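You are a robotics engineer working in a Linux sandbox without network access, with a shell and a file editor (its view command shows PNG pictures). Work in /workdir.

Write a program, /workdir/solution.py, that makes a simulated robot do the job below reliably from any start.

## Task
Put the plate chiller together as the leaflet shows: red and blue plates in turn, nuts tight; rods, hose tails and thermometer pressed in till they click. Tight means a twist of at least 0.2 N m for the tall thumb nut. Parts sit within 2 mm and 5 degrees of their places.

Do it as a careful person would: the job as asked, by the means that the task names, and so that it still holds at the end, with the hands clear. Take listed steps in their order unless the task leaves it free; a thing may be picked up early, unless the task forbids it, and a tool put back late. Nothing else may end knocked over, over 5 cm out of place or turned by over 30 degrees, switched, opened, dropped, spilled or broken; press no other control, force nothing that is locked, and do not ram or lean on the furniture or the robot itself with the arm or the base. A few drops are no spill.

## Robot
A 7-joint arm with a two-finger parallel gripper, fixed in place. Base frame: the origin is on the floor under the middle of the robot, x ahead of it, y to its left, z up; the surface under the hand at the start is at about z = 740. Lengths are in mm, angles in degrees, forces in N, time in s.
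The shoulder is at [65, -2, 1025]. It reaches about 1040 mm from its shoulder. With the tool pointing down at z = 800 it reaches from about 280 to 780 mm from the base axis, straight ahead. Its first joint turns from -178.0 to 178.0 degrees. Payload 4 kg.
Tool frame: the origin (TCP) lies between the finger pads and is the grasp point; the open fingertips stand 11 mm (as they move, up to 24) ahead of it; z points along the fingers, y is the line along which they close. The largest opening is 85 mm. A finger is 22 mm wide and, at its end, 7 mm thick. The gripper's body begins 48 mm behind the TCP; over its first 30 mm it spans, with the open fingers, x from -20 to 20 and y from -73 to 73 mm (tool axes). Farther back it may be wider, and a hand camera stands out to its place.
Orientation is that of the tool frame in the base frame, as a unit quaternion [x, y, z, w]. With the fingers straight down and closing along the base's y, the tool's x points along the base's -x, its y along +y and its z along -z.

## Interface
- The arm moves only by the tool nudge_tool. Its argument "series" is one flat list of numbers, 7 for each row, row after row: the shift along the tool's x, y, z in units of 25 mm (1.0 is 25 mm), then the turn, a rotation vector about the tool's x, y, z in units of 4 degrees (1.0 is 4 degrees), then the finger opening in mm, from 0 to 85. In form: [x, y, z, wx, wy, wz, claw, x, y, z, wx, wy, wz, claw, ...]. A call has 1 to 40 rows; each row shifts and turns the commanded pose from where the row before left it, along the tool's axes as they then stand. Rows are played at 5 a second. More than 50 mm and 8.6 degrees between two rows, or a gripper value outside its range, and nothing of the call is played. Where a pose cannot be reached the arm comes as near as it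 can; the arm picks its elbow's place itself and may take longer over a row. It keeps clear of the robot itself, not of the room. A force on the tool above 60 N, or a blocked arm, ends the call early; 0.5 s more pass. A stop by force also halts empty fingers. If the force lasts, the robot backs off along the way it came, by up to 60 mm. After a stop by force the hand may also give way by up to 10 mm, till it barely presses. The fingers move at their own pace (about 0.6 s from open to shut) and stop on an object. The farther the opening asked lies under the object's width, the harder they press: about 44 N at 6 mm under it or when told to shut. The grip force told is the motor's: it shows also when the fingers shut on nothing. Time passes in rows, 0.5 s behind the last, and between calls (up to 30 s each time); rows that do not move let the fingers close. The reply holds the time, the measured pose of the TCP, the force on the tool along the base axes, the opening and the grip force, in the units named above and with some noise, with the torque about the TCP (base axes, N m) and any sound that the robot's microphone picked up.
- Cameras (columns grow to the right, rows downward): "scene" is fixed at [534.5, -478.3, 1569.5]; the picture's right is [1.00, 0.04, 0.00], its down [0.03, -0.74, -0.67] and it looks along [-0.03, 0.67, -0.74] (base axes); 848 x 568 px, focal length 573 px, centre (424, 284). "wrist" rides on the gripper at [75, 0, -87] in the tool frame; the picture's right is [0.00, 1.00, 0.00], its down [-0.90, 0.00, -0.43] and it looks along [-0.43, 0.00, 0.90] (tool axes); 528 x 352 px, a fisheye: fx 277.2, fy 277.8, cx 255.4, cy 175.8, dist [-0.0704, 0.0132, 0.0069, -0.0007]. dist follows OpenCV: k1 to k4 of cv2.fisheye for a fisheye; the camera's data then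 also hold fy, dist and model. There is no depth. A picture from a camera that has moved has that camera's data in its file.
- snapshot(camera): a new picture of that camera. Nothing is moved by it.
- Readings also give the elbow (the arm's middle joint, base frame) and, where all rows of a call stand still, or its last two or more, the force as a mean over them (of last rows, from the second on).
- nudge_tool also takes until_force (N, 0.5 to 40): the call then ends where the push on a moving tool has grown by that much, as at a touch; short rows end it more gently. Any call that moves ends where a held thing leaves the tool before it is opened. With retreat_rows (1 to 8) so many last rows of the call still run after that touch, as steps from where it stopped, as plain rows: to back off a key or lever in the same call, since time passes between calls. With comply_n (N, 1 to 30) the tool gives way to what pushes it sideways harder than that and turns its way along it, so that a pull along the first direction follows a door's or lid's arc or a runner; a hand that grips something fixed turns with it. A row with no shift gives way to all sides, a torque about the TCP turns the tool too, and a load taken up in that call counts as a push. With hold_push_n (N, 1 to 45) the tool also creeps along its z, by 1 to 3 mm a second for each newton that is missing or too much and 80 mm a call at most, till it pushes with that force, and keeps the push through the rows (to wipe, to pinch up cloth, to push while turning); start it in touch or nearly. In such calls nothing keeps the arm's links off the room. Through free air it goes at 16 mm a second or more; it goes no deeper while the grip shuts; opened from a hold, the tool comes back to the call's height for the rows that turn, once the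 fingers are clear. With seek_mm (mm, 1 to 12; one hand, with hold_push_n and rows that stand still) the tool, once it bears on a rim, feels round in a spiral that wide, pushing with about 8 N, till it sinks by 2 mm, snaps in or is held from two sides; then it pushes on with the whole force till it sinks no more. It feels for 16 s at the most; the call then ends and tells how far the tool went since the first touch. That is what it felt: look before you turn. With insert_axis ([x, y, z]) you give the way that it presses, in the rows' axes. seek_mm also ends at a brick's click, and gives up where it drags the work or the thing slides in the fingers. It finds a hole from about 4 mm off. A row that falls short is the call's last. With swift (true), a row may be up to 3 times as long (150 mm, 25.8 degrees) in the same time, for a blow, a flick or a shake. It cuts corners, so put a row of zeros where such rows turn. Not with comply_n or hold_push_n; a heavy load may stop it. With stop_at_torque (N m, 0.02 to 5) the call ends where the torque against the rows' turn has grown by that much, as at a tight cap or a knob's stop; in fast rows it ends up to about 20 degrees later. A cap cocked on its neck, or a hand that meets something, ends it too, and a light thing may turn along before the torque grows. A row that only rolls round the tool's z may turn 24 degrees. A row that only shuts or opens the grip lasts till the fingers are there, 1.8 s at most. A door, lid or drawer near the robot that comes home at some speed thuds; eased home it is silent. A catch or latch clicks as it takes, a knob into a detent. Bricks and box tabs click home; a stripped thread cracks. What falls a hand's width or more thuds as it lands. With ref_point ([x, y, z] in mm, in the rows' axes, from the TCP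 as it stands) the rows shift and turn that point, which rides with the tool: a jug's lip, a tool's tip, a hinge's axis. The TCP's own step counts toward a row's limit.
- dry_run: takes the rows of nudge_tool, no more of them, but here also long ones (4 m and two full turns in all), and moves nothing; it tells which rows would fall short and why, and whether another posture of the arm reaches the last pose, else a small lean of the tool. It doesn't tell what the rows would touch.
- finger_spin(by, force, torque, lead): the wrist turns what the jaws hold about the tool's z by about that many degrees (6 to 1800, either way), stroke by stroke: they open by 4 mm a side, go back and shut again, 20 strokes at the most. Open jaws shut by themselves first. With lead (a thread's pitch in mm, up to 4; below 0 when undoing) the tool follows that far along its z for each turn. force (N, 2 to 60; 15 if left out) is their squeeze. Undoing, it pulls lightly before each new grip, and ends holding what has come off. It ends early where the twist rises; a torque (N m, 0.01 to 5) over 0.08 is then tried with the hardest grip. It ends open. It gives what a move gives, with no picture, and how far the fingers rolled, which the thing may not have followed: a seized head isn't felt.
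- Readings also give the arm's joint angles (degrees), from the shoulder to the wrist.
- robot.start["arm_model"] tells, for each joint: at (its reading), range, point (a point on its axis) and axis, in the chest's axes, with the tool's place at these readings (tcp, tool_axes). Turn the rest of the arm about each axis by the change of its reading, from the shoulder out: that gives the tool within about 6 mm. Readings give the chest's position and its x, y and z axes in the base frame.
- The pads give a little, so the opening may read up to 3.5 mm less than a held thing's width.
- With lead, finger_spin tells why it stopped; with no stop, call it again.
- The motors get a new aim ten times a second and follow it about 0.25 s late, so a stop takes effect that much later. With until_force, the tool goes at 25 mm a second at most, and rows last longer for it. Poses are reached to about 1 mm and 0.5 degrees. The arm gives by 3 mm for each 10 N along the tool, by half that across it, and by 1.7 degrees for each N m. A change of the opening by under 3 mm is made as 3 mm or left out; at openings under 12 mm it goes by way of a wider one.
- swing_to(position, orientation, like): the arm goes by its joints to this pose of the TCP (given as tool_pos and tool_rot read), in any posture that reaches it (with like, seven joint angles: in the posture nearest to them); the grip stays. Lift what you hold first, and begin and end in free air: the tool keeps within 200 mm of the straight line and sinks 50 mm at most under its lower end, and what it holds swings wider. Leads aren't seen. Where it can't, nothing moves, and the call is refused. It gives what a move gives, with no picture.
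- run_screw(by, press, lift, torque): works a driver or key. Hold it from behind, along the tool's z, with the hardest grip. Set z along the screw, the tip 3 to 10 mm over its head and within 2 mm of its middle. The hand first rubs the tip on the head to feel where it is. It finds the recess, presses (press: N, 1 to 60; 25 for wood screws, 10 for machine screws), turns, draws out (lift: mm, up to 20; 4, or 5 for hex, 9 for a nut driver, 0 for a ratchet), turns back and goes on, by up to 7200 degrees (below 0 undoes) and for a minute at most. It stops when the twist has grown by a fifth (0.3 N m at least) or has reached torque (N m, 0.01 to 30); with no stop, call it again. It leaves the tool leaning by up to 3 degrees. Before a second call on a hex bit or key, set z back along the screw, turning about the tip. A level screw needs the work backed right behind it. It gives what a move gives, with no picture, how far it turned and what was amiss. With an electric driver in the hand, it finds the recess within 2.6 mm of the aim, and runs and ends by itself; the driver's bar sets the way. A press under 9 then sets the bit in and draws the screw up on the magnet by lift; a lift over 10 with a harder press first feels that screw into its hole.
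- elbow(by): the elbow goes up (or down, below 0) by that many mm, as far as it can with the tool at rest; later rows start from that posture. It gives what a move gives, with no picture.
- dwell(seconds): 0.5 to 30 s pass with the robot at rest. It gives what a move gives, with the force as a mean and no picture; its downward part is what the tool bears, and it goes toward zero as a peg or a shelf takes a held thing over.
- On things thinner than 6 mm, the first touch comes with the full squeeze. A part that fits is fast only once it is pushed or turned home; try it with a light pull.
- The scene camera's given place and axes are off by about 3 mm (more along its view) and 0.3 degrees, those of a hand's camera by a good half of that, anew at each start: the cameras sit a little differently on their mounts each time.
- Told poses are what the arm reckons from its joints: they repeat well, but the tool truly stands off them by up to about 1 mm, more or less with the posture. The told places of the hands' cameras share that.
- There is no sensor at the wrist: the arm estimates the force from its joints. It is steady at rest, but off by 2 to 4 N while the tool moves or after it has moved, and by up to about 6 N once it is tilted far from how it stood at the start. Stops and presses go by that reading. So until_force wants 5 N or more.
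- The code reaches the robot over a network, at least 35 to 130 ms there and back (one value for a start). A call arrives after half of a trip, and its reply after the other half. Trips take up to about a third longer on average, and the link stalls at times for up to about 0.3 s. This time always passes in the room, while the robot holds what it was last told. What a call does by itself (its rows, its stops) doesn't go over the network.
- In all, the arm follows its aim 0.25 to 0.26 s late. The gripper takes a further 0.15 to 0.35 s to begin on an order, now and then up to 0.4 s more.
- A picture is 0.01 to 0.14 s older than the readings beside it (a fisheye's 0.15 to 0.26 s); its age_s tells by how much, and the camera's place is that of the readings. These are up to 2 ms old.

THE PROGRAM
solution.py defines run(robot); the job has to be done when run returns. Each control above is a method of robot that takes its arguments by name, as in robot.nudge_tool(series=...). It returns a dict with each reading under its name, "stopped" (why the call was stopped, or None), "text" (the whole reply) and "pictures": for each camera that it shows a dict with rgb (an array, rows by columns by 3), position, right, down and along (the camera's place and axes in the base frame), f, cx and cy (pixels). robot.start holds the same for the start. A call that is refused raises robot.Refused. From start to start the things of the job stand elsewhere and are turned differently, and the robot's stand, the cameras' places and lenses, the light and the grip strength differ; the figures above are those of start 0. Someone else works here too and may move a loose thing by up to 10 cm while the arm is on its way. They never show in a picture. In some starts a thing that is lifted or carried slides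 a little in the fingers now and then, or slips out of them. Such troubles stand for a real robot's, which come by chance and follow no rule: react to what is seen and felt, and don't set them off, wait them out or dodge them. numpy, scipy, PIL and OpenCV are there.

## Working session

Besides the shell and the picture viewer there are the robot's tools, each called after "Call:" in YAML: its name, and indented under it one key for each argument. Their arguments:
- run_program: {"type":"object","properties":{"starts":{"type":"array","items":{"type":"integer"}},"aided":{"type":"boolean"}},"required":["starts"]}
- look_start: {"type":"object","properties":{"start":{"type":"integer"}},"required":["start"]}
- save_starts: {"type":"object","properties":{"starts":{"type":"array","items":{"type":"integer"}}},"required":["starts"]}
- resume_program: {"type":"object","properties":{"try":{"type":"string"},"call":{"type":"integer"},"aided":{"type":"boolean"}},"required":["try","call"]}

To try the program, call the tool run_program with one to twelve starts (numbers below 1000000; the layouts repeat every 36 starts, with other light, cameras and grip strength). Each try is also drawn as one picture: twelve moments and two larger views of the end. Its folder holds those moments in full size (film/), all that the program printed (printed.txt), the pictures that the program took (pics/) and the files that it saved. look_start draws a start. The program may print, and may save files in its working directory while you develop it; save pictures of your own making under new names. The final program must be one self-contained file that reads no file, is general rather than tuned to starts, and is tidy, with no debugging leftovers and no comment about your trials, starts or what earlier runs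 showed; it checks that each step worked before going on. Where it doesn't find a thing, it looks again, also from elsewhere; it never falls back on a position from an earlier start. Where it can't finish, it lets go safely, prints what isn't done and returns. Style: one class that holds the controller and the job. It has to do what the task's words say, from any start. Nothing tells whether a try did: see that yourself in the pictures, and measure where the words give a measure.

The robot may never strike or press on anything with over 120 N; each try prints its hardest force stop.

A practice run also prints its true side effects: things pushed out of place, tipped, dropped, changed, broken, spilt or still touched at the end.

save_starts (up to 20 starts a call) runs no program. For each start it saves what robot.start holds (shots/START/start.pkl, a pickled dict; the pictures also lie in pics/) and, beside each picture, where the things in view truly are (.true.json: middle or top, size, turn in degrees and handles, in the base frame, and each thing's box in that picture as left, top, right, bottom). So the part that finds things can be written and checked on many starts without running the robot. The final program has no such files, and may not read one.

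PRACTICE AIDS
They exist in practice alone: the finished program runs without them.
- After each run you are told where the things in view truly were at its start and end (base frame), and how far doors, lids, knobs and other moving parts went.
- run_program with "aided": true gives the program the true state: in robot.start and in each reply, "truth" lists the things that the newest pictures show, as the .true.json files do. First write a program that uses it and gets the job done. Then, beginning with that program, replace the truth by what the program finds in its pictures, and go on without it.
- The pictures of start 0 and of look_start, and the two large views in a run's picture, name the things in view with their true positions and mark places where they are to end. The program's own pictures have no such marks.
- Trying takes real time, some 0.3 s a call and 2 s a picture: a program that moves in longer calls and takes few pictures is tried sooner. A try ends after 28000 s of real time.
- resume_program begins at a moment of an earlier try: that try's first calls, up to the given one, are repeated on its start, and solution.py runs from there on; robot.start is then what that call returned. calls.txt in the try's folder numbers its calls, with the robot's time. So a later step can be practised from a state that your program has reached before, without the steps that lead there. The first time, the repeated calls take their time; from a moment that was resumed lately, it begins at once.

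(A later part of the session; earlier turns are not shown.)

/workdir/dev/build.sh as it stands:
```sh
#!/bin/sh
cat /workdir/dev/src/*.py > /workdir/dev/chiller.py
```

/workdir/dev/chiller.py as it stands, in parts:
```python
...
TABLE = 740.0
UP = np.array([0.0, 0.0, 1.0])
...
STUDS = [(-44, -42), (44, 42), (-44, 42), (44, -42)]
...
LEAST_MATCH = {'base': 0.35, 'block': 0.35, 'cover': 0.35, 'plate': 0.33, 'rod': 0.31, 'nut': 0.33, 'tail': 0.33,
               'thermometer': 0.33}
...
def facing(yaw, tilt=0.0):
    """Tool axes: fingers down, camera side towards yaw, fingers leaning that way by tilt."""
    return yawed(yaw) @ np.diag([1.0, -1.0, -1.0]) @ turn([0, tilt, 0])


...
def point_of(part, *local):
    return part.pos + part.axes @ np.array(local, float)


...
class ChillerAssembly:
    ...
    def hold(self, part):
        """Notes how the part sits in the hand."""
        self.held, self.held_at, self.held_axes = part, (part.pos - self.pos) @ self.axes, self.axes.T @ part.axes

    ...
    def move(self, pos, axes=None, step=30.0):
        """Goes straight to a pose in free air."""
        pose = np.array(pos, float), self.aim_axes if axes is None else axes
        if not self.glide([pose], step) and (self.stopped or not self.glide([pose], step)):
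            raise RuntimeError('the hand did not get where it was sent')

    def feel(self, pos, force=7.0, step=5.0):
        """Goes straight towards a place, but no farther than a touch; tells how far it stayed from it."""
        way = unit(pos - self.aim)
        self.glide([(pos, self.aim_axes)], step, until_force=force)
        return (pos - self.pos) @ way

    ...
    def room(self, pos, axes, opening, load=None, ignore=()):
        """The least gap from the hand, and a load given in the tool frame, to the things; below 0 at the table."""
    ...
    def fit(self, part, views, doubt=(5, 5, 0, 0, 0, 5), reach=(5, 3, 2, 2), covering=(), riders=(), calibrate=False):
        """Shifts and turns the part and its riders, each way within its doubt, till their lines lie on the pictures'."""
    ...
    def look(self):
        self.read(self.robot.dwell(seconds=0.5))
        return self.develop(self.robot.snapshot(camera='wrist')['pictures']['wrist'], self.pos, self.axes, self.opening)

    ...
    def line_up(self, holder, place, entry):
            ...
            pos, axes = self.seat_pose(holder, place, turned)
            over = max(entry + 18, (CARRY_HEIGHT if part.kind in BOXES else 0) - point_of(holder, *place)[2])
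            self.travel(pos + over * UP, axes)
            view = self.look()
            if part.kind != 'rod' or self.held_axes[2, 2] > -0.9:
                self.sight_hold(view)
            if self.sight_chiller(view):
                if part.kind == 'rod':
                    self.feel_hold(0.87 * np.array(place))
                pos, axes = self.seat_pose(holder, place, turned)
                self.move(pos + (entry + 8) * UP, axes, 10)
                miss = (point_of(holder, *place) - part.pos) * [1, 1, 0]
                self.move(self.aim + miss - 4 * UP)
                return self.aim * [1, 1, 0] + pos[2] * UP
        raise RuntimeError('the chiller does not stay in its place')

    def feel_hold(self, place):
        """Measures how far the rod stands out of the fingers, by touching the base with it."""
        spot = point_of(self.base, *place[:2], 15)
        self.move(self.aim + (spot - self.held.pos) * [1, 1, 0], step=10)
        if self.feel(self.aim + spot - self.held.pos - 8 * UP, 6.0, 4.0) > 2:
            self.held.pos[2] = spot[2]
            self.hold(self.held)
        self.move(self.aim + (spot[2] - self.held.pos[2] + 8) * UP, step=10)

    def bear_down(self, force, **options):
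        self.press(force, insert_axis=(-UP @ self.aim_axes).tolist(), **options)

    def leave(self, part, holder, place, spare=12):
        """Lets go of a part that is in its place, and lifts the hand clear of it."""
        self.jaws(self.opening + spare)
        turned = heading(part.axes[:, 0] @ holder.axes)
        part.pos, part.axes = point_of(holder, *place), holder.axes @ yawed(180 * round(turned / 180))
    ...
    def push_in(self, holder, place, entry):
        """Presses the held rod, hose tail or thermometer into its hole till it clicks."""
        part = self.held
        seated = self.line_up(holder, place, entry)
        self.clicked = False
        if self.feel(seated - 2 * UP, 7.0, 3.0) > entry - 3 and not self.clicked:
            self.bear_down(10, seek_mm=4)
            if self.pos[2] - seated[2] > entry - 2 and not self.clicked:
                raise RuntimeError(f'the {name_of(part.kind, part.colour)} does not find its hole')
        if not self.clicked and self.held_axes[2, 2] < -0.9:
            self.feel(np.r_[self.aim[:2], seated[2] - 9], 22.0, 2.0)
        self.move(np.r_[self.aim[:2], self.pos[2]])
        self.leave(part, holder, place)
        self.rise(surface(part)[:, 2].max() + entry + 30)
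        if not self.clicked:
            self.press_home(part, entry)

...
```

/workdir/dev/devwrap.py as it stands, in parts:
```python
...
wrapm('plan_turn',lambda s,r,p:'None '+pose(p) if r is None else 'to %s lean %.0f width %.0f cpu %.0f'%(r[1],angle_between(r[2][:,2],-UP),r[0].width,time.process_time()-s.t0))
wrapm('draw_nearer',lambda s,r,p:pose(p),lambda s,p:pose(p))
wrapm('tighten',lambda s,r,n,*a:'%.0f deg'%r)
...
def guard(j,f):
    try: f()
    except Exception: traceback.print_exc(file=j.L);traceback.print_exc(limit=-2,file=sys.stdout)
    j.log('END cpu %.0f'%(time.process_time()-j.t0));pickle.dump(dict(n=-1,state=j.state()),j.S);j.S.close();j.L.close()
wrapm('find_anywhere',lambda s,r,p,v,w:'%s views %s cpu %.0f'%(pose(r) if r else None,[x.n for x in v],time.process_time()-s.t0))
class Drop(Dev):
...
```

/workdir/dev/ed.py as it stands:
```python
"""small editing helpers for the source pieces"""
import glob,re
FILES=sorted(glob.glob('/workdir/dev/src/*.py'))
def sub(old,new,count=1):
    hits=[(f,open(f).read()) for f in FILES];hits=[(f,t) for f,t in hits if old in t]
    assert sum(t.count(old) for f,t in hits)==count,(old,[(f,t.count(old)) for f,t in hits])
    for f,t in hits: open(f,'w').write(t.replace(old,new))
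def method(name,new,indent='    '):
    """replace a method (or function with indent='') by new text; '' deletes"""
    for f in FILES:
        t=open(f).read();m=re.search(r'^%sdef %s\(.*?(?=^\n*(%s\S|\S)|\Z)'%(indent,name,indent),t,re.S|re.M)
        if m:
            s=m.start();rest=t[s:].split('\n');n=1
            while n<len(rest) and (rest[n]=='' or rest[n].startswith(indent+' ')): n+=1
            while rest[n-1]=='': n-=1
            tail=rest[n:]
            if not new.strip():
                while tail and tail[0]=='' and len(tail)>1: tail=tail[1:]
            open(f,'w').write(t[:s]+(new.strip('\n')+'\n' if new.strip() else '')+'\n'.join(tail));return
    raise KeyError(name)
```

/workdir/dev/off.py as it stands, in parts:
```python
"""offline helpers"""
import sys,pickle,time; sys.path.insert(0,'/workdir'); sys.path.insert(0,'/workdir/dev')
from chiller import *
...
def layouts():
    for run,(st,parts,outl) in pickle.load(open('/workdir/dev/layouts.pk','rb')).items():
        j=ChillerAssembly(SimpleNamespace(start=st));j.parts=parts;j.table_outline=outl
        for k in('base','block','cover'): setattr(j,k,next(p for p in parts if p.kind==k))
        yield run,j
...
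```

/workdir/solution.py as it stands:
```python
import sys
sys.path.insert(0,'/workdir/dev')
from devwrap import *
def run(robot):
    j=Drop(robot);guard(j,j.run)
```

```bash
cd /workdir/dev; cat > /tmp/e.py <<'EOF'
import sys; sys.path.insert(0,'/workdir/dev')
from ed import *
method('feel_hold','''
    def feel_hold(self, place):
        """Measures how far the rod stands out of the fingers by touching the base with it, and the rest by sight."""
        spot, rod = point_of(self.base, *place[:2], 15), self.held
        self.move(self.aim + (spot - rod.pos) * [1, 1, 0], step=10)
        if self.feel(self.aim + spot - rod.pos - 22 * UP, 6.0, 4.0) < 2:
            raise RuntimeError('the guide rod does not touch the base')
        rod.pos[2] = spot[2]
        self.hold(rod)
        self.move(self.pos + 8 * UP, step=10)
        if self.held_axes[2, 2] > -0.9:
            view, trial = self.look(), copy(rod)
            if self.fit(trial, [view], (3, 3, 0, 2, 2, 0), (8, 5, 3, 2, 2)) > LEAST_MATCH['rod']:
                rod.pos, rod.axes = trial.pos, trial.axes
                self.hold(rod)
''')
sub("if self.pos[2] - seated[2] > entry - 2 and not self.clicked:","if self.pos[2] - seated[2] > entry - 5 and not self.clicked:")
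EOF
python3 /tmp/e.py; sh build.sh
sed -i "s/wrapm('draw_nearer',lambda s,r,p:pose(p),lambda s,p:pose(p))/wrapm('slide',lambda s,r,p,*a:pose(p),lambda s,p,w,l:'%s by %.0f'%(pose(p),l))/; s/lambda s,r,p,v,w:'%s views %s cpu %.0f'%(pose(r) if r else None,/lambda s,r,p,v,*w:'%s views %s cpu %.0f'%(pose(r)+' s%.2f'%r.score if r else None,/" devwrap.py
cat > mk.sh <<'EOF'
#!/bin/sh
# mk.sh Dev|Drop : solution.py = program + logging in one file
cd /workdir/dev; sh build.sh
( cat chiller.py; grep -v '^from chiller' devwrap.py; printf 'def run(robot):\n    j=%s(robot);guard(j,j.run)\n' $1 ) > /workdir/solution.py
EOF
cat > /tmp/t.py <<'EOF'
import sys; sys.path.insert(0,'/workdir/dev')
from off import *
out=[]
for run,j in layouts():
    j.parts=[p for p in j.parts if p.kind=='leaflet']
    r=min(j.room(np.r_[point_of(j.base,*s,0)[:2],TABLE+100],facing(y),34) for s in STUDS for y in range(0,360,15))
    out.append((run,round(r)))
print(out)
EOF
python3 /tmp/t.py; grep -n "feel_hold" -B3 -A6 /workdir/runs/016_start30/log.txt | head -30 | cut -c1-160
```

```text
[('012_start0', 94), ('012_start1', 100), ('012_start2', 100), ('012_start5', 100), ('012_start9', 71), ('012_start13', 57), ('012_start15', 62), ('012_start21', 72), ('012_start23', 93), ('012_start29', 97), ('012_start31', 70)]
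47-  97.3      confirm: #11 True base [473.6 460.9 740. ] y134.8 t0.0 m0.75
48- 100.7           > [524.8 409.1 818.3] F [-1.1, -1.3, 0.7] g 8.0 ['stopped in row 7: touch']
49- 100.7      feel: short 8.0 at [524.8 409.1 818.3] e[-0.2  0.1  8. ] (6.0, 4.0)
50: 101.5     feel_hold: at [ 0.   0.  63.3]
51- 103.4    line_up: miss [ -0.7   0.6 -14.8]
52- 105.6         > [533.4 400.7 808.3] F [0.1, -3.3, 1.0] g 8.0 ['stopped in row 6: touch']
53- 105.6    feel: short 3.5 at [533.4 400.7 808.3] e[0.3 0.  3.5] (7.0, 3.0)
54- 107.5         > [532.9 400.8 807.3] F [-2.6, -5.1, 14.8] g 8.0 ['heard: snap']
55- 107.5    feel: short 9.5 at [532.9 400.8 807.3] e[-0.2  0.1  9.5] (22.0, 2.0)
56- 112.0  install: done cpu 25 wall 245
--
66- 132.2      confirm: #13 True base [473.4 460.2 740. ] y134.9 t0.0 m0.73
67- 135.7           > [422.6 512.2 818.5] F [0.4, -1.2, -0.1] g 7.7 ['stopped in row 7: touch']
68- 135.7      feel: short 7.5 at [422.6 512.2 818.5] e[ 1.  -0.1  7.5] (6.0, 4.0)
69: 136.5     feel_hold: at [-0.3  0.  63.5]
70- 138.4    line_up: miss [ -0.3   0.7 -15.5]
71- 140.3    feel: short 3.8 at [414.7 520.  808.8] e[1.  1.  3.8] (7.0, 3.0)
72- 142.1         > [414.  519.9 807.5] F [-3.8, -5.9, 19.9] g 7.7 ['heard: snap']
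73- 142.1    feel: short 9.5 at [414.  519.9 807.5] e[-0.7 -0.1  9.5] (22.0, 2.0)
74- 146.8  install: done cpu 25 wall 324
75- 146.8  install ('plate', 'red')
```

```bash
cd /workdir/dev; sh mk.sh Dev; python3 -c "import sys; sys.path.insert(0,'/workdir'); import solution"; cp -r src src_017
```

```text
(no output)
```

Call:
run_program:
  starts: [36,37,39,40,41,42,43,45,46,49,54,57]

```text
start 36: the program ran to its end; ended at 652 s after 383 calls; force stops 0; side effects: none; picture: runs/017_start36/film.png
truly, at the start (base frame, mm): chiller base middle [504.0, 304.0, 782.0], turned -47.0 degrees; red gasket plate middle [126.0, 368.0, 756.0], turned -51.0 degrees; red gasket plate middle [193.0, 422.0, 756.0], turned -51.0 degrees; red gasket plate middle [260.0, 475.0, 756.0], turned -51.0 degrees; red gasket plate middle [327.0, 529.0, 756.0], turned -51.0 degrees; blue gasket plate middle [599.0, -122.0, 756.0], turned -46.0 degrees; blue gasket plate middle [661.0, -63.0, 756.0], turned -46.0 degrees; blue gasket plate middle [723.0, -4.0, 756.0], turned -46.0 degrees; blue gasket plate middle [786.0, 56.0, 756.0], turned -46.0 degrees; black pressure plate middle [339.0, 243.0, 754.0], turned -56.0 degrees; brass guide rod middle [466.0, 151.0, 791.0], turned -44.0 degrees; brass guide rod middle [562.0, 61.0, 791.0], turned -44.0 degrees; tall thumb nut middle [407.0, 596.0, 753.0], turned 97.0 degrees; tall thumb nut middle [469.0, 490.0, 753.0], turned 19.0 degrees; tall thumb nut middle [461.0, -15.0, 753.0], turned 174.0 degrees; tall thumb nut middle [805.0, 205.0, 753.0], turned 76.0 degrees
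truly, at the end (base frame, mm): chiller base middle [504.0, 304.0, 782.0], turned -47.0 degrees; red gasket plate middle [503.0, 304.0, 782.0], turned 133.0 degrees; red gasket plate middle [503.0, 304.0, 774.0], turned 133.0 degrees; red gasket plate middle [504.0, 304.0, 765.0], turned 132.0 degrees; red gasket plate middle [504.0, 303.0, 757.0], turned 133.0 degrees; blue gasket plate middle [503.0, 304.0, 786.0], turned -47.0 degrees; blue gasket plate middle [503.0, 304.0, 778.0], turned -47.0 degrees; blue gasket plate middle [504.0, 303.0, 770.0], turned -48.0 degrees; blue gasket plate middle [504.0, 303.0, 761.0], turned -48.0 degrees; black pressure plate middle [504.0, 305.0, 806.0], turned 133.0 degrees; brass guide rod middle [561.0, 242.0, 782.0], turned -38.0 degrees; brass guide rod middle [447.0, 366.0, 782.0], turned 3.0 degrees; tall thumb nut middle [407.0, 596.0, 753.0], turned 97.0 degrees; tall thumb nut middle [422.0, 542.0, 753.0], turned 19.0 degrees; tall thumb nut middle [565.0, 300.0, 811.0], turned -121.0 degrees; tall thumb nut middle [805.0, 205.0, 753.0], turned 76.0 degrees
Trying again: the thumb nut is not where it was.
Traceback (most recent call last):
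  File "solution.py", line 1786, in g
    try: r=f(s,*a,**k)
           ~^^^^^^^^^^
  File "solution.py", line 1078, in find_anywhere
    trials = [copy(trial) for trial in found]
              ~~~~^^^^^^^
TypeError: 'module' object is not callable. Did you mean: 'copy.copy(...)'?

start 37: the program ran to its end; ended at 1122 s after 770 calls; force stops 0; side effects: none; picture: runs/017_start37/film.png
truly, at the start (base frame, mm): chiller base middle [403.0, 389.0, 782.0], turned -45.0 degrees; red gasket plate middle [104.0, 547.0, 756.0], turned -46.0 degrees; red gasket plate middle [166.0, 607.0, 756.0], turned -46.0 degrees; red gasket plate middle [227.0, 667.0, 756.0], turned -46.0 degrees; red gasket plate middle [289.0, 727.0, 756.0], turned -46.0 degrees; blue gasket plate middle [533.0, 44.0, 756.0], turned -64.0 degrees; blue gasket plate middle [610.0, 82.0, 756.0], turned -64.0 degrees; blue gasket plate middle [688.0, 119.0, 756.0], turned -64.0 degrees; blue gasket plate middle [765.0, 156.0, 756.0], turned -64.0 degrees; black pressure plate middle [228.0, 375.0, 754.0], turned -43.0 degrees; brass guide rod middle [342.0, 235.0, 791.0], turned -45.0 degrees; brass guide rod middle [436.0, 142.0, 791.0], turned -45.0 degrees; tall thumb nut middle [431.0, 526.0, 753.0], turned -163.0 degrees; tall thumb nut middle [599.0, 390.0, 753.0], turned -119.0 degrees; tall thumb nut middle [473.0, 189.0, 753.0], turned 60.0 degrees; tall thumb nut middle [515.0, 401.0, 753.0], turned 131.0 degrees
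truly, at the end (base frame, mm): chiller base middle [402.0, 389.0, 782.0], turned -45.0 degrees; red gasket plate middle [402.0, 389.0, 782.0], turned -45.0 degrees; red gasket plate middle [403.0, 389.0, 774.0], turned -45.0 degrees; red gasket plate middle [402.0, 389.0, 757.0], turned -45.0 degrees; red gasket plate middle [403.0, 389.0, 765.0], turned -45.0 degrees; blue gasket plate middle [401.0, 389.0, 786.0], turned 135.0 degrees; blue gasket plate middle [403.0, 389.0, 778.0], turned 135.0 degrees; blue gasket plate middle [403.0, 389.0, 770.0], turned 135.0 degrees; blue gasket plate middle [403.0, 389.0, 761.0], turned 135.0 degrees; black pressure plate middle [404.0, 390.0, 806.0], turned -45.0 degrees; brass guide rod middle [462.0, 330.0, 782.0], turned -54.0 degrees; brass guide rod middle [343.0, 448.0, 782.0], turned -4.0 degrees; tall thumb nut middle [431.0, 526.0, 753.0], turned -163.0 degrees; tall thumb nut middle [599.0, 390.0, 753.0], turned -119.0 degrees; tall thumb nut middle [463.0, 388.0, 811.0], turned 113.0 degrees; tall thumb nut middle [342.0, 391.0, 822.0], turned -57.0 degrees
Trying again: a thumb nut does not get tight.
Trying again: the base is not to be seen.
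Stopped: a thumb nut does not get tight. Not done: thumb nuts, hose tails, thermometer

start 39: the program ran to its end; ended at 1160 s after 767 calls; force stops 0; side effects: none; picture: runs/017_start39/film.png
truly, at the start (base frame, mm): chiller base middle [556.0, 295.0, 782.0], turned -45.0 degrees; red gasket plate middle [184.0, 366.0, 756.0], turned -48.0 degrees; red gasket plate middle [248.0, 424.0, 756.0], turned -48.0 degrees; red gasket plate middle [312.0, 481.0, 756.0], turned -48.0 degrees; red gasket plate middle [376.0, 538.0, 756.0], turned -48.0 degrees; blue gasket plate middle [651.0, -94.0, 756.0], turned -44.0 degrees; blue gasket plate middle [711.0, -33.0, 756.0], turned -44.0 degrees; blue gasket plate middle [771.0, 29.0, 756.0], turned -44.0 degrees; blue gasket plate middle [832.0, 90.0, 756.0], turned -44.0 degrees; black pressure plate middle [409.0, 259.0, 754.0], turned -46.0 degrees; brass guide rod middle [516.0, 146.0, 791.0], turned -45.0 degrees; brass guide rod middle [610.0, 53.0, 791.0], turned -45.0 degrees; tall thumb nut middle [647.0, 374.0, 753.0], turned -39.0 degrees; tall thumb nut middle [444.0, 577.0, 753.0], turned -52.0 degrees; tall thumb nut middle [920.0, 6.0, 753.0], turned 58.0 degrees; tall thumb nut middle [711.0, 268.0, 753.0], turned -98.0 degrees
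truly, at the end (base frame, mm): chiller base middle [556.0, 295.0, 782.0], turned -45.0 degrees; red gasket plate middle [556.0, 294.0, 782.0], turned 135.0 degrees; red gasket plate middle [556.0, 294.0, 774.0], turned 135.0 degrees; red gasket plate middle [556.0, 295.0, 765.0], turned 135.0 degrees; red gasket plate middle [556.0, 294.0, 757.0], turned 135.0 degrees; blue gasket plate middle [555.0, 294.0, 786.0], turned -45.0 degrees; blue gasket plate middle [556.0, 295.0, 778.0], turned -46.0 degrees; blue gasket plate middle [557.0, 295.0, 761.0], turned -45.0 degrees; blue gasket plate middle [556.0, 294.0, 770.0], turned -45.0 degrees; black pressure plate middle [557.0, 296.0, 806.0], turned -45.0 degrees; brass guide rod middle [615.0, 235.0, 782.0], turned -35.0 degrees; brass guide rod middle [497.0, 355.0, 782.0], turned -5.0 degrees; tall thumb nut middle [496.0, 297.0, 821.0], turned -123.0 degrees; tall thumb nut middle [617.0, 293.0, 811.0], turned -22.0 degrees; tall thumb nut middle [920.0, 6.0, 753.0], turned 58.0 degrees; tall thumb nut middle [711.0, 268.0, 753.0], turned -98.0 degrees
Trying again: a thumb nut does not get tight.
Trying again: the base is not to be seen.
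Stopped: a thumb nut does not get tight. Not done: thumb nuts, hose tails, thermometer

start 40: the program ran to its end; ended at 1201 s after 819 calls; force stops 0; side effects: none; picture: runs/017_start40/film.png
truly, at the start (base frame, mm): chiller base middle [515.0, -36.0, 782.0], turned -89.0 degrees; red gasket plate middle [323.0, 308.0, 756.0], turned -103.0 degrees; red gasket plate middle [406.0, 289.0, 756.0], turned -103.0 degrees; red gasket plate middle [490.0, 270.0, 756.0], turned -103.0 degrees; red gasket plate middle [574.0, 251.0, 756.0], turned -103.0 degrees; blue gasket plate middle [323.0, -405.0, 756.0], turned -90.0 degrees; blue gasket plate middle [409.0, -405.0, 756.0], turned -90.0 degrees; blue gasket plate middle [495.0, -406.0, 756.0], turned -90.0 degrees; blue gasket plate middle [581.0, -406.0, 756.0], turned -90.0 degrees; black pressure plate middle [337.0, 93.0, 754.0], turned -5.0 degrees; brass guide rod middle [391.0, -113.0, 791.0], turned -92.0 degrees; brass guide rod middle [386.0, -245.0, 791.0], turned -92.0 degrees; tall thumb nut middle [604.0, 60.0, 753.0], turned 13.0 degrees; tall thumb nut middle [515.0, 103.0, 753.0], turned 4.0 degrees; tall thumb nut middle [774.0, -352.0, 753.0], turned 46.0 degrees; tall thumb nut middle [315.0, -21.0, 753.0], turned -17.0 degrees
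truly, at the end (base frame, mm): chiller base middle [515.0, -36.0, 782.0], turned -89.0 degrees; red gasket plate middle [515.0, -36.0, 782.0], turned 91.0 degrees; red gasket plate middle [514.0, -36.0, 774.0], turned 91.0 degrees; red gasket plate middle [515.0, -36.0, 765.0], turned 91.0 degrees; red gasket plate middle [515.0, -37.0, 757.0], turned 91.0 degrees; blue gasket plate middle [514.0, -36.0, 786.0], turned -89.0 degrees; blue gasket plate middle [515.0, -37.0, 778.0], turned -89.0 degrees; blue gasket plate middle [514.0, -36.0, 770.0], turned -89.0 degrees; blue gasket plate middle [515.0, -37.0, 761.0], turned -89.0 degrees; black pressure plate middle [516.0, -35.0, 806.0], turned -89.0 degrees; brass guide rod middle [516.0, -120.0, 782.0], turned -89.0 degrees; brass guide rod middle [514.0, 48.0, 782.0], turned -49.0 degrees; tall thumb nut middle [604.0, 60.0, 753.0], turned 13.0 degrees; tall thumb nut middle [474.0, 7.0, 822.0], turned 151.0 degrees; tall thumb nut middle [774.0, -352.0, 753.0], turned 46.0 degrees; tall thumb nut middle [558.0, -80.0, 811.0], turned 23.0 degrees
Trying again: a thumb nut does not get tight.
Trying again: the base is not to be seen.
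Trying again: a thumb nut does not get tight.
Trying again: the base is not to be seen.
Stopped: a thumb nut does not get tight. Not done: thumb nuts, hose tails, thermometer

start 41: the program ran to its end; ended at 660 s after 435 calls; force stops 0; side effects: none; picture: runs/017_start41/film.png
truly, at the start (base frame, mm): chiller base middle [599.0, 146.0, 782.0], turned 89.0 degrees; red gasket plate middle [425.0, 410.0, 756.0], turned -83.0 degrees; red gasket plate middle [511.0, 421.0, 756.0], turned -83.0 degrees; red gasket plate middle [596.0, 431.0, 756.0], turned -83.0 degrees; red gasket plate middle [681.0, 442.0, 756.0], turned -83.0 degrees; blue gasket plate middle [469.0, -241.0, 756.0], turned -106.0 degrees; blue gasket plate middle [552.0, -265.0, 756.0], turned -106.0 degrees; blue gasket plate middle [634.0, -289.0, 756.0], turned -106.0 degrees; blue gasket plate middle [717.0, -314.0, 756.0], turned -106.0 degrees; black pressure plate middle [466.0, 195.0, 754.0], turned -93.0 degrees; brass guide rod middle [470.0, 54.0, 791.0], turned -88.0 degrees; brass guide rod middle [474.0, -78.0, 791.0], turned -88.0 degrees; tall thumb nut middle [358.0, 242.0, 753.0], turned 9.0 degrees; tall thumb nut middle [591.0, 306.0, 753.0], turned 172.0 degrees; tall thumb nut middle [617.0, -20.0, 753.0], turned 117.0 degrees; tall thumb nut middle [718.0, 174.0, 753.0], turned 128.0 degrees
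truly, at the end (base frame, mm): chiller base middle [599.0, 146.0, 782.0], turned 89.0 degrees; red gasket plate middle [599.0, 147.0, 782.0], turned -91.0 degrees; red gasket plate middle [598.0, 146.0, 774.0], turned -91.0 degrees; red gasket plate middle [600.0, 146.0, 757.0], turned -91.0 degrees; red gasket plate middle [599.0, 147.0, 765.0], turned -91.0 degrees; blue gasket plate middle [598.0, 147.0, 786.0], turned 89.0 degrees; blue gasket plate middle [598.0, 147.0, 778.0], turned 89.0 degrees; blue gasket plate middle [598.0, 147.0, 770.0], turned 89.0 degrees; blue gasket plate middle [599.0, 147.0, 761.0], turned 89.0 degrees; black pressure plate middle [601.0, 147.0, 806.0], turned -91.0 degrees; brass guide rod middle [598.0, 62.0, 782.0], turned -81.0 degrees; brass guide rod middle [601.0, 230.0, 782.0], turned -61.0 degrees; tall thumb nut middle [641.0, 101.0, 811.0], turned -112.0 degrees; tall thumb nut middle [591.0, 306.0, 753.0], turned 172.0 degrees; tall thumb nut middle [617.0, -20.0, 753.0], turned 117.0 degrees; tall thumb nut middle [718.0, 174.0, 753.0], turned 128.0 degrees
Trying again: a thumb nut does not get tight.
Trying again: the base is not to be seen.
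Stopped: the base is not to be seen. Not done: thumb nuts, hose tails, thermometer

start 42: the program ran to its end; ended at 422 s after 251 calls; force stops 0; side effects: none; picture: runs/017_start42/film.png
truly, at the start (base frame, mm): chiller base middle [485.0, 397.0, 782.0], turned -48.0 degrees; red gasket plate middle [155.0, 609.0, 756.0], turned -55.0 degrees; red gasket plate middle [225.0, 658.0, 756.0], turned -55.0 degrees; red gasket plate middle [296.0, 707.0, 756.0], turned -55.0 degrees; red gasket plate middle [366.0, 756.0, 756.0], turned -55.0 degrees; blue gasket plate middle [652.0, -36.0, 756.0], turned -22.0 degrees; blue gasket plate middle [684.0, 44.0, 756.0], turned -22.0 degrees; blue gasket plate middle [717.0, 123.0, 756.0], turned -22.0 degrees; blue gasket plate middle [750.0, 203.0, 756.0], turned -22.0 degrees; black pressure plate middle [286.0, 336.0, 754.0], turned -45.0 degrees; brass guide rod middle [403.0, 211.0, 791.0], turned -39.0 degrees; brass guide rod middle [506.0, 128.0, 791.0], turned -39.0 degrees; tall thumb nut middle [419.0, 534.0, 753.0], turned -173.0 degrees; tall thumb nut middle [620.0, 319.0, 753.0], turned -171.0 degrees; tall thumb nut middle [482.0, 248.0, 753.0], turned 38.0 degrees; tall thumb nut middle [616.0, 411.0, 753.0], turned 164.0 degrees
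truly, at the end (base frame, mm): chiller base middle [485.0, 397.0, 782.0], turned -48.0 degrees; red gasket plate middle [145.0, 602.0, 756.0], turned -55.0 degrees; red gasket plate middle [484.0, 397.0, 757.0], turned -48.0 degrees; red gasket plate middle [485.0, 396.0, 765.0], turned -48.0 degrees; red gasket plate middle [484.0, 398.0, 774.0], turned -48.0 degrees; blue gasket plate middle [652.0, -36.0, 756.0], turned -22.0 degrees; blue gasket plate middle [484.0, 397.0, 778.0], turned 132.0 degrees; blue gasket plate middle [484.0, 397.0, 770.0], turned 132.0 degrees; blue gasket plate middle [485.0, 397.0, 761.0], turned 132.0 degrees; black pressure plate middle [286.0, 336.0, 754.0], turned -45.0 degrees; brass guide rod middle [541.0, 335.0, 782.0], turned -38.0 degrees; brass guide rod middle [428.0, 459.0, 782.0], turned -8.0 degrees; tall thumb nut middle [419.0, 534.0, 753.0], turned -173.0 degrees; tall thumb nut middle [620.0, 319.0, 753.0], turned -171.0 degrees; tall thumb nut middle [482.0, 248.0, 753.0], turned 38.0 degrees; tall thumb nut middle [616.0, 411.0, 753.0], turned 164.0 degrees
Trying again: the red gasket plate is not where it was.
Traceback (most recent call last):
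  File "solution.py", line 1786, in g
    try: r=f(s,*a,**k)
           ~^^^^^^^^^^
  File "solution.py", line 1078, in find_anywhere
    trials = [copy(trial) for trial in found]
              ~~~~^^^^^^^
TypeError: 'module' object is not callable. Did you mean: 'copy.copy(...)'?

start 43: the program ran to its end; ended at 1181 s after 808 calls; force stops 0; side effects: none; picture: runs/017_start43/film.png
truly, at the start (base frame, mm): chiller base middle [509.0, 354.0, 782.0], turned -45.0 degrees; red gasket plate middle [128.0, 467.0, 756.0], turned -53.0 degrees; red gasket plate middle [197.0, 519.0, 756.0], turned -53.0 degrees; red gasket plate middle [265.0, 571.0, 756.0], turned -53.0 degrees; red gasket plate middle [334.0, 623.0, 756.0], turned -53.0 degrees; blue gasket plate middle [637.0, 26.0, 756.0], turned -44.0 degrees; blue gasket plate middle [697.0, 87.0, 756.0], turned -44.0 degrees; blue gasket plate middle [757.0, 149.0, 756.0], turned -44.0 degrees; blue gasket plate middle [817.0, 210.0, 756.0], turned -44.0 degrees; black pressure plate middle [328.0, 310.0, 754.0], turned -41.0 degrees; brass guide rod middle [450.0, 210.0, 791.0], turned -47.0 degrees; brass guide rod middle [541.0, 114.0, 791.0], turned -47.0 degrees; tall thumb nut middle [402.0, 508.0, 753.0], turned 61.0 degrees; tall thumb nut middle [507.0, 482.0, 753.0], turned -159.0 degrees; tall thumb nut middle [371.0, 127.0, 753.0], turned -27.0 degrees; tall thumb nut middle [611.0, 414.0, 753.0], turned 58.0 degrees
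truly, at the end (base frame, mm): chiller base middle [509.0, 354.0, 782.0], turned -45.0 degrees; red gasket plate middle [508.0, 353.0, 782.0], turned 135.0 degrees; red gasket plate middle [509.0, 353.0, 774.0], turned 135.0 degrees; red gasket plate middle [509.0, 353.0, 765.0], turned 135.0 degrees; red gasket plate middle [509.0, 354.0, 757.0], turned 135.0 degrees; blue gasket plate middle [508.0, 353.0, 786.0], turned -45.0 degrees; blue gasket plate middle [509.0, 354.0, 778.0], turned -45.0 degrees; blue gasket plate middle [510.0, 353.0, 761.0], turned -45.0 degrees; blue gasket plate middle [509.0, 354.0, 770.0], turned -45.0 degrees; black pressure plate middle [509.0, 355.0, 806.0], turned 135.0 degrees; brass guide rod middle [569.0, 294.0, 782.0], turned -45.0 degrees; brass guide rod middle [450.0, 413.0, 782.0], turned -16.0 degrees; tall thumb nut middle [449.0, 356.0, 822.0], turned -80.0 degrees; tall thumb nut middle [507.0, 482.0, 753.0], turned -159.0 degrees; tall thumb nut middle [570.0, 352.0, 811.0], turned 23.0 degrees; tall thumb nut middle [611.0, 414.0, 753.0], turned 58.0 degrees
Trying again: a thumb nut does not get tight.
Trying again: the base is not to be seen.
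Stopped: a thumb nut does not get tight. Not done: thumb nuts, hose tails, thermometer

start 45: the program ran to its end; ended at 1151 s after 808 calls; force stops 0; side effects: none; picture: runs/017_start45/film.png
truly, at the start (base frame, mm): chiller base middle [564.0, 256.0, 782.0], turned 49.0 degrees; red gasket plate middle [197.0, 331.0, 756.0], turned -41.0 degrees; red gasket plate middle [254.0, 395.0, 756.0], turned -41.0 degrees; red gasket plate middle [311.0, 460.0, 756.0], turned -41.0 degrees; red gasket plate middle [368.0, 525.0, 756.0], turned -41.0 degrees; blue gasket plate middle [669.0, -161.0, 756.0], turned -29.0 degrees; blue gasket plate middle [711.0, -86.0, 756.0], turned -29.0 degrees; blue gasket plate middle [753.0, -10.0, 756.0], turned -29.0 degrees; blue gasket plate middle [794.0, 65.0, 756.0], turned -29.0 degrees; black pressure plate middle [370.0, 195.0, 754.0], turned -45.0 degrees; brass guide rod middle [481.0, 111.0, 791.0], turned -45.0 degrees; brass guide rod middle [574.0, 17.0, 791.0], turned -45.0 degrees; tall thumb nut middle [246.0, 195.0, 753.0], turned -104.0 degrees; tall thumb nut middle [419.0, 334.0, 753.0], turned 126.0 degrees; tall thumb nut middle [878.0, 181.0, 753.0], turned 26.0 degrees; tall thumb nut middle [676.0, 167.0, 753.0], turned 75.0 degrees
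truly, at the end (base frame, mm): chiller base middle [564.0, 256.0, 782.0], turned 49.0 degrees; red gasket plate middle [564.0, 257.0, 782.0], turned -131.0 degrees; red gasket plate middle [564.0, 256.0, 774.0], turned -131.0 degrees; red gasket plate middle [564.0, 256.0, 765.0], turned -132.0 degrees; red gasket plate middle [564.0, 256.0, 757.0], turned -131.0 degrees; blue gasket plate middle [564.0, 257.0, 786.0], turned 49.0 degrees; blue gasket plate middle [564.0, 257.0, 778.0], turned 49.0 degrees; blue gasket plate middle [563.0, 256.0, 770.0], turned 49.0 degrees; blue gasket plate middle [565.0, 256.0, 761.0], turned 49.0 degrees; black pressure plate middle [566.0, 256.0, 806.0], turned 49.0 degrees; brass guide rod middle [509.0, 192.0, 782.0], turned -51.0 degrees; brass guide rod middle [619.0, 319.0, 782.0], turned -12.0 degrees; tall thumb nut middle [567.0, 195.0, 811.0], turned 171.0 degrees; tall thumb nut middle [562.0, 316.0, 823.0], turned -44.0 degrees; tall thumb nut middle [878.0, 181.0, 753.0], turned 26.0 degrees; tall thumb nut middle [676.0, 167.0, 753.0], turned 75.0 degrees
Trying again: a thumb nut does not get tight.
Trying again: the base is not to be seen.
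Stopped: a thumb nut does not get tight. Not done: thumb nuts, hose tails, thermometer

start 46: the program ran to its end; ended at 1134 s after 773 calls; force stops 0; side effects: none; picture: runs/017_start46/film.png
truly, at the start (base frame, mm): chiller base middle [393.0, 526.0, 782.0], turned 154.0 degrees; red gasket plate middle [82.0, 568.0, 756.0], turned -51.0 degrees; red gasket plate middle [149.0, 623.0, 756.0], turned -51.0 degrees; red gasket plate middle [216.0, 677.0, 756.0], turned -51.0 degrees; red gasket plate middle [282.0, 731.0, 756.0], turned -51.0 degrees; blue gasket plate middle [580.0, 82.0, 756.0], turned -49.0 degrees; blue gasket plate middle [644.0, 139.0, 756.0], turned -49.0 degrees; blue gasket plate middle [709.0, 196.0, 756.0], turned -49.0 degrees; blue gasket plate middle [773.0, 253.0, 756.0], turned -49.0 degrees; black pressure plate middle [286.0, 407.0, 754.0], turned -45.0 degrees; brass guide rod middle [449.0, 337.0, 791.0], turned -40.0 degrees; brass guide rod middle [549.0, 252.0, 791.0], turned -40.0 degrees; tall thumb nut middle [518.0, 430.0, 753.0], turned 130.0 degrees; tall thumb nut middle [479.0, 780.0, 753.0], turned -122.0 degrees; tall thumb nut middle [669.0, 333.0, 753.0], turned 127.0 degrees; tall thumb nut middle [596.0, 431.0, 753.0], turned -46.0 degrees
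truly, at the end (base frame, mm): chiller base middle [393.0, 526.0, 782.0], turned 154.0 degrees; red gasket plate middle [393.0, 525.0, 782.0], turned 154.0 degrees; red gasket plate middle [394.0, 526.0, 774.0], turned 154.0 degrees; red gasket plate middle [394.0, 526.0, 757.0], turned 154.0 degrees; red gasket plate middle [394.0, 526.0, 765.0], turned 154.0 degrees; blue gasket plate middle [392.0, 526.0, 786.0], turned -26.0 degrees; blue gasket plate middle [394.0, 526.0, 778.0], turned -26.0 degrees; blue gasket plate middle [393.0, 526.0, 761.0], turned -26.0 degrees; blue gasket plate middle [394.0, 526.0, 770.0], turned -26.0 degrees; black pressure plate middle [393.0, 528.0, 806.0], turned 154.0 degrees; brass guide rod middle [469.0, 489.0, 782.0], turned -26.0 degrees; brass guide rod middle [318.0, 563.0, 782.0], turned 4.0 degrees; tall thumb nut middle [451.0, 545.0, 811.0], turned -169.0 degrees; tall thumb nut middle [479.0, 780.0, 753.0], turned -122.0 degrees; tall thumb nut middle [669.0, 333.0, 753.0], turned 127.0 degrees; tall thumb nut middle [336.0, 509.0, 822.0], turned -122.0 degrees
Trying again: a thumb nut does not get tight.
Trying again: a thumb nut does not get tight.
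Stopped: the base is not to be seen. Not done: thumb nuts, hose tails, thermometer

start 49: the program ran to its end; ended at 416 s after 260 calls; force stops 0; side effects: none; picture: runs/017_start49/film.png
truly, at the start (base frame, mm): chiller base middle [535.0, 273.0, 782.0], turned -17.0 degrees; red gasket plate middle [174.0, 373.0, 756.0], turned -45.0 degrees; red gasket plate middle [235.0, 434.0, 756.0], turned -45.0 degrees; red gasket plate middle [296.0, 495.0, 756.0], turned -45.0 degrees; red gasket plate middle [357.0, 555.0, 756.0], turned -45.0 degrees; blue gasket plate middle [667.0, -87.0, 756.0], turned -53.0 degrees; blue gasket plate middle [735.0, -35.0, 756.0], turned -53.0 degrees; blue gasket plate middle [803.0, 17.0, 756.0], turned -53.0 degrees; blue gasket plate middle [871.0, 69.0, 756.0], turned -53.0 degrees; black pressure plate middle [355.0, 196.0, 754.0], turned -45.0 degrees; brass guide rod middle [465.0, 110.0, 791.0], turned -49.0 degrees; brass guide rod middle [552.0, 11.0, 791.0], turned -49.0 degrees; tall thumb nut middle [316.0, 105.0, 753.0], turned -168.0 degrees; tall thumb nut middle [457.0, 422.0, 753.0], turned -127.0 degrees; tall thumb nut middle [738.0, 141.0, 753.0], turned -60.0 degrees; tall thumb nut middle [692.0, 188.0, 753.0], turned 54.0 degrees
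truly, at the end (base frame, mm): chiller base middle [535.0, 273.0, 782.0], turned -17.0 degrees; red gasket plate middle [536.0, 273.0, 782.0], turned 163.0 degrees; red gasket plate middle [536.0, 272.0, 774.0], turned 162.0 degrees; red gasket plate middle [534.0, 273.0, 765.0], turned 163.0 degrees; red gasket plate middle [535.0, 273.0, 757.0], turned 162.0 degrees; blue gasket plate middle [659.0, -93.0, 756.0], turned -53.0 degrees; blue gasket plate middle [535.0, 273.0, 761.0], turned -18.0 degrees; blue gasket plate middle [536.0, 272.0, 770.0], turned -18.0 degrees; blue gasket plate middle [536.0, 273.0, 778.0], turned -17.0 degrees; black pressure plate middle [355.0, 196.0, 754.0], turned -45.0 degrees; brass guide rod middle [615.0, 248.0, 782.0], turned -37.0 degrees; brass guide rod middle [455.0, 298.0, 782.0], turned -18.0 degrees; tall thumb nut middle [316.0, 105.0, 753.0], turned -168.0 degrees; tall thumb nut middle [457.0, 422.0, 753.0], turned -127.0 degrees; tall thumb nut middle [738.0, 141.0, 753.0], turned -60.0 degrees; tall thumb nut middle [692.0, 188.0, 753.0], turned 54.0 degrees
Trying again: the blue gasket plate is not where it was.
Traceback (most recent call last):
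  File "solution.py", line 1786, in g
    try: r=f(s,*a,**k)
           ~^^^^^^^^^^
  File "solution.py", line 1078, in find_anywhere
    trials = [copy(trial) for trial in found]
              ~~~~^^^^^^^
TypeError: 'module' object is not callable. Did you mean: 'copy.copy(...)'?

start 54: the program ran to its end; ended at 424 s after 259 calls; force stops 0; side effects: none; picture: runs/017_start54/film.png
truly, at the start (base frame, mm): chiller base middle [497.0, 309.0, 782.0], turned -46.0 degrees; red gasket plate middle [133.0, 505.0, 756.0], turned -67.0 degrees; red gasket plate middle [212.0, 538.0, 756.0], turned -67.0 degrees; red gasket plate middle [292.0, 571.0, 756.0], turned -67.0 degrees; red gasket plate middle [371.0, 604.0, 756.0], turned -67.0 degrees; blue gasket plate middle [683.0, -28.0, 756.0], turned -55.0 degrees; blue gasket plate middle [753.0, 22.0, 756.0], turned -55.0 degrees; blue gasket plate middle [823.0, 72.0, 756.0], turned -55.0 degrees; blue gasket plate middle [893.0, 121.0, 756.0], turned -55.0 degrees; black pressure plate middle [319.0, 225.0, 754.0], turned -46.0 degrees; brass guide rod middle [445.0, 146.0, 791.0], turned -45.0 degrees; brass guide rod middle [539.0, 53.0, 791.0], turned -45.0 degrees; tall thumb nut middle [570.0, 383.0, 753.0], turned -53.0 degrees; tall thumb nut middle [459.0, 469.0, 753.0], turned -71.0 degrees; tall thumb nut middle [392.0, 49.0, 753.0], turned 55.0 degrees; tall thumb nut middle [746.0, 174.0, 753.0], turned 44.0 degrees
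truly, at the end (base frame, mm): chiller base middle [497.0, 309.0, 782.0], turned -46.0 degrees; red gasket plate middle [497.0, 309.0, 782.0], turned 134.0 degrees; red gasket plate middle [497.0, 308.0, 774.0], turned 134.0 degrees; red gasket plate middle [497.0, 309.0, 765.0], turned 134.0 degrees; red gasket plate middle [496.0, 308.0, 757.0], turned 134.0 degrees; blue gasket plate middle [676.0, -34.0, 756.0], turned -55.0 degrees; blue gasket plate middle [498.0, 309.0, 761.0], turned -46.0 degrees; blue gasket plate middle [497.0, 309.0, 770.0], turned -46.0 degrees; blue gasket plate middle [497.0, 309.0, 778.0], turned -46.0 degrees; black pressure plate middle [319.0, 225.0, 754.0], turned -46.0 degrees; brass guide rod middle [555.0, 249.0, 782.0], turned -36.0 degrees; tall thumb nut middle [570.0, 383.0, 753.0], turned -53.0 degrees; tall thumb nut middle [459.0, 469.0, 753.0], turned -71.0 degrees; tall thumb nut middle [392.0, 49.0, 753.0], turned 55.0 degrees; tall thumb nut middle [746.0, 174.0, 753.0], turned 44.0 degrees; red hose tail middle [486.0, -26.0, 749.0], turned 124.0 degrees
Trying again: the blue gasket plate is not where it was.
Traceback (most recent call last):
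  File "solution.py", line 1786, in g
    try: r=f(s,*a,**k)
           ~^^^^^^^^^^
  File "solution.py", line 1078, in find_anywhere
    trials = [copy(trial) for trial in found]
              ~~~~^^^^^^^
TypeError: 'module' object is not callable. Did you mean: 'copy.copy(...)'?

start 57: the program ran to its end; ended at 364 s after 219 calls; force stops 0; side effects: none; picture: runs/017_start57/film.png
truly, at the start (base frame, mm): chiller base middle [515.0, 309.0, 782.0], turned -22.0 degrees; red gasket plate middle [134.0, 407.0, 756.0], turned -45.0 degrees; red gasket plate middle [195.0, 467.0, 756.0], turned -45.0 degrees; red gasket plate middle [256.0, 528.0, 756.0], turned -45.0 degrees; red gasket plate middle [317.0, 588.0, 756.0], turned -45.0 degrees; blue gasket plate middle [712.0, -90.0, 756.0], turned -29.0 degrees; blue gasket plate middle [754.0, -16.0, 756.0], turned -29.0 degrees; blue gasket plate middle [796.0, 59.0, 756.0], turned -29.0 degrees; blue gasket plate middle [839.0, 134.0, 756.0], turned -29.0 degrees; black pressure plate middle [294.0, 222.0, 754.0], turned 89.0 degrees; brass guide rod middle [485.0, 107.0, 791.0], turned -46.0 degrees; brass guide rod middle [577.0, 12.0, 791.0], turned -46.0 degrees; tall thumb nut middle [396.0, 125.0, 753.0], turned 58.0 degrees; tall thumb nut middle [424.0, 446.0, 753.0], turned -141.0 degrees; tall thumb nut middle [639.0, 68.0, 753.0], turned -146.0 degrees; tall thumb nut middle [440.0, 162.0, 753.0], turned -22.0 degrees
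truly, at the end (base frame, mm): chiller base middle [515.0, 309.0, 782.0], turned -22.0 degrees; red gasket plate middle [515.0, 309.0, 774.0], turned 157.0 degrees; red gasket plate middle [515.0, 309.0, 765.0], turned 158.0 degrees; red gasket plate middle [516.0, 308.0, 757.0], turned 158.0 degrees; blue gasket plate middle [707.0, -99.0, 756.0], turned -29.0 degrees; blue gasket plate middle [516.0, 310.0, 761.0], turned -22.0 degrees; blue gasket plate middle [751.0, -23.0, 756.0], turned -29.0 degrees; blue gasket plate middle [515.0, 309.0, 770.0], turned -22.0 degrees; black pressure plate middle [294.0, 222.0, 754.0], turned 89.0 degrees; brass guide rod middle [593.0, 278.0, 782.0], turned -32.0 degrees; brass guide rod middle [438.0, 341.0, 782.0], turned 8.0 degrees; tall thumb nut middle [396.0, 125.0, 753.0], turned 58.0 degrees; tall thumb nut middle [639.0, 68.0, 753.0], turned -146.0 degrees; tall thumb nut middle [440.0, 162.0, 753.0], turned -22.0 degrees; red hose tail middle [587.0, 47.0, 749.0], turned 45.0 degrees; blue hose tail middle [665.0, 162.0, 749.0], turned -70.0 degrees
Trying again: the blue gasket plate is not where it was.
Traceback (most recent call last):
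  File "solution.py", line 1786, in g
    try: r=f(s,*a,**k)
           ~^^^^^^^^^^
  File "solution.py", line 1078, in find_anywhere
    trials = [copy(trial) for trial in found]
              ~~~~^^^^^^^
TypeError: 'module' object is not callable. Did you mean: 'copy.copy(...)'?
```

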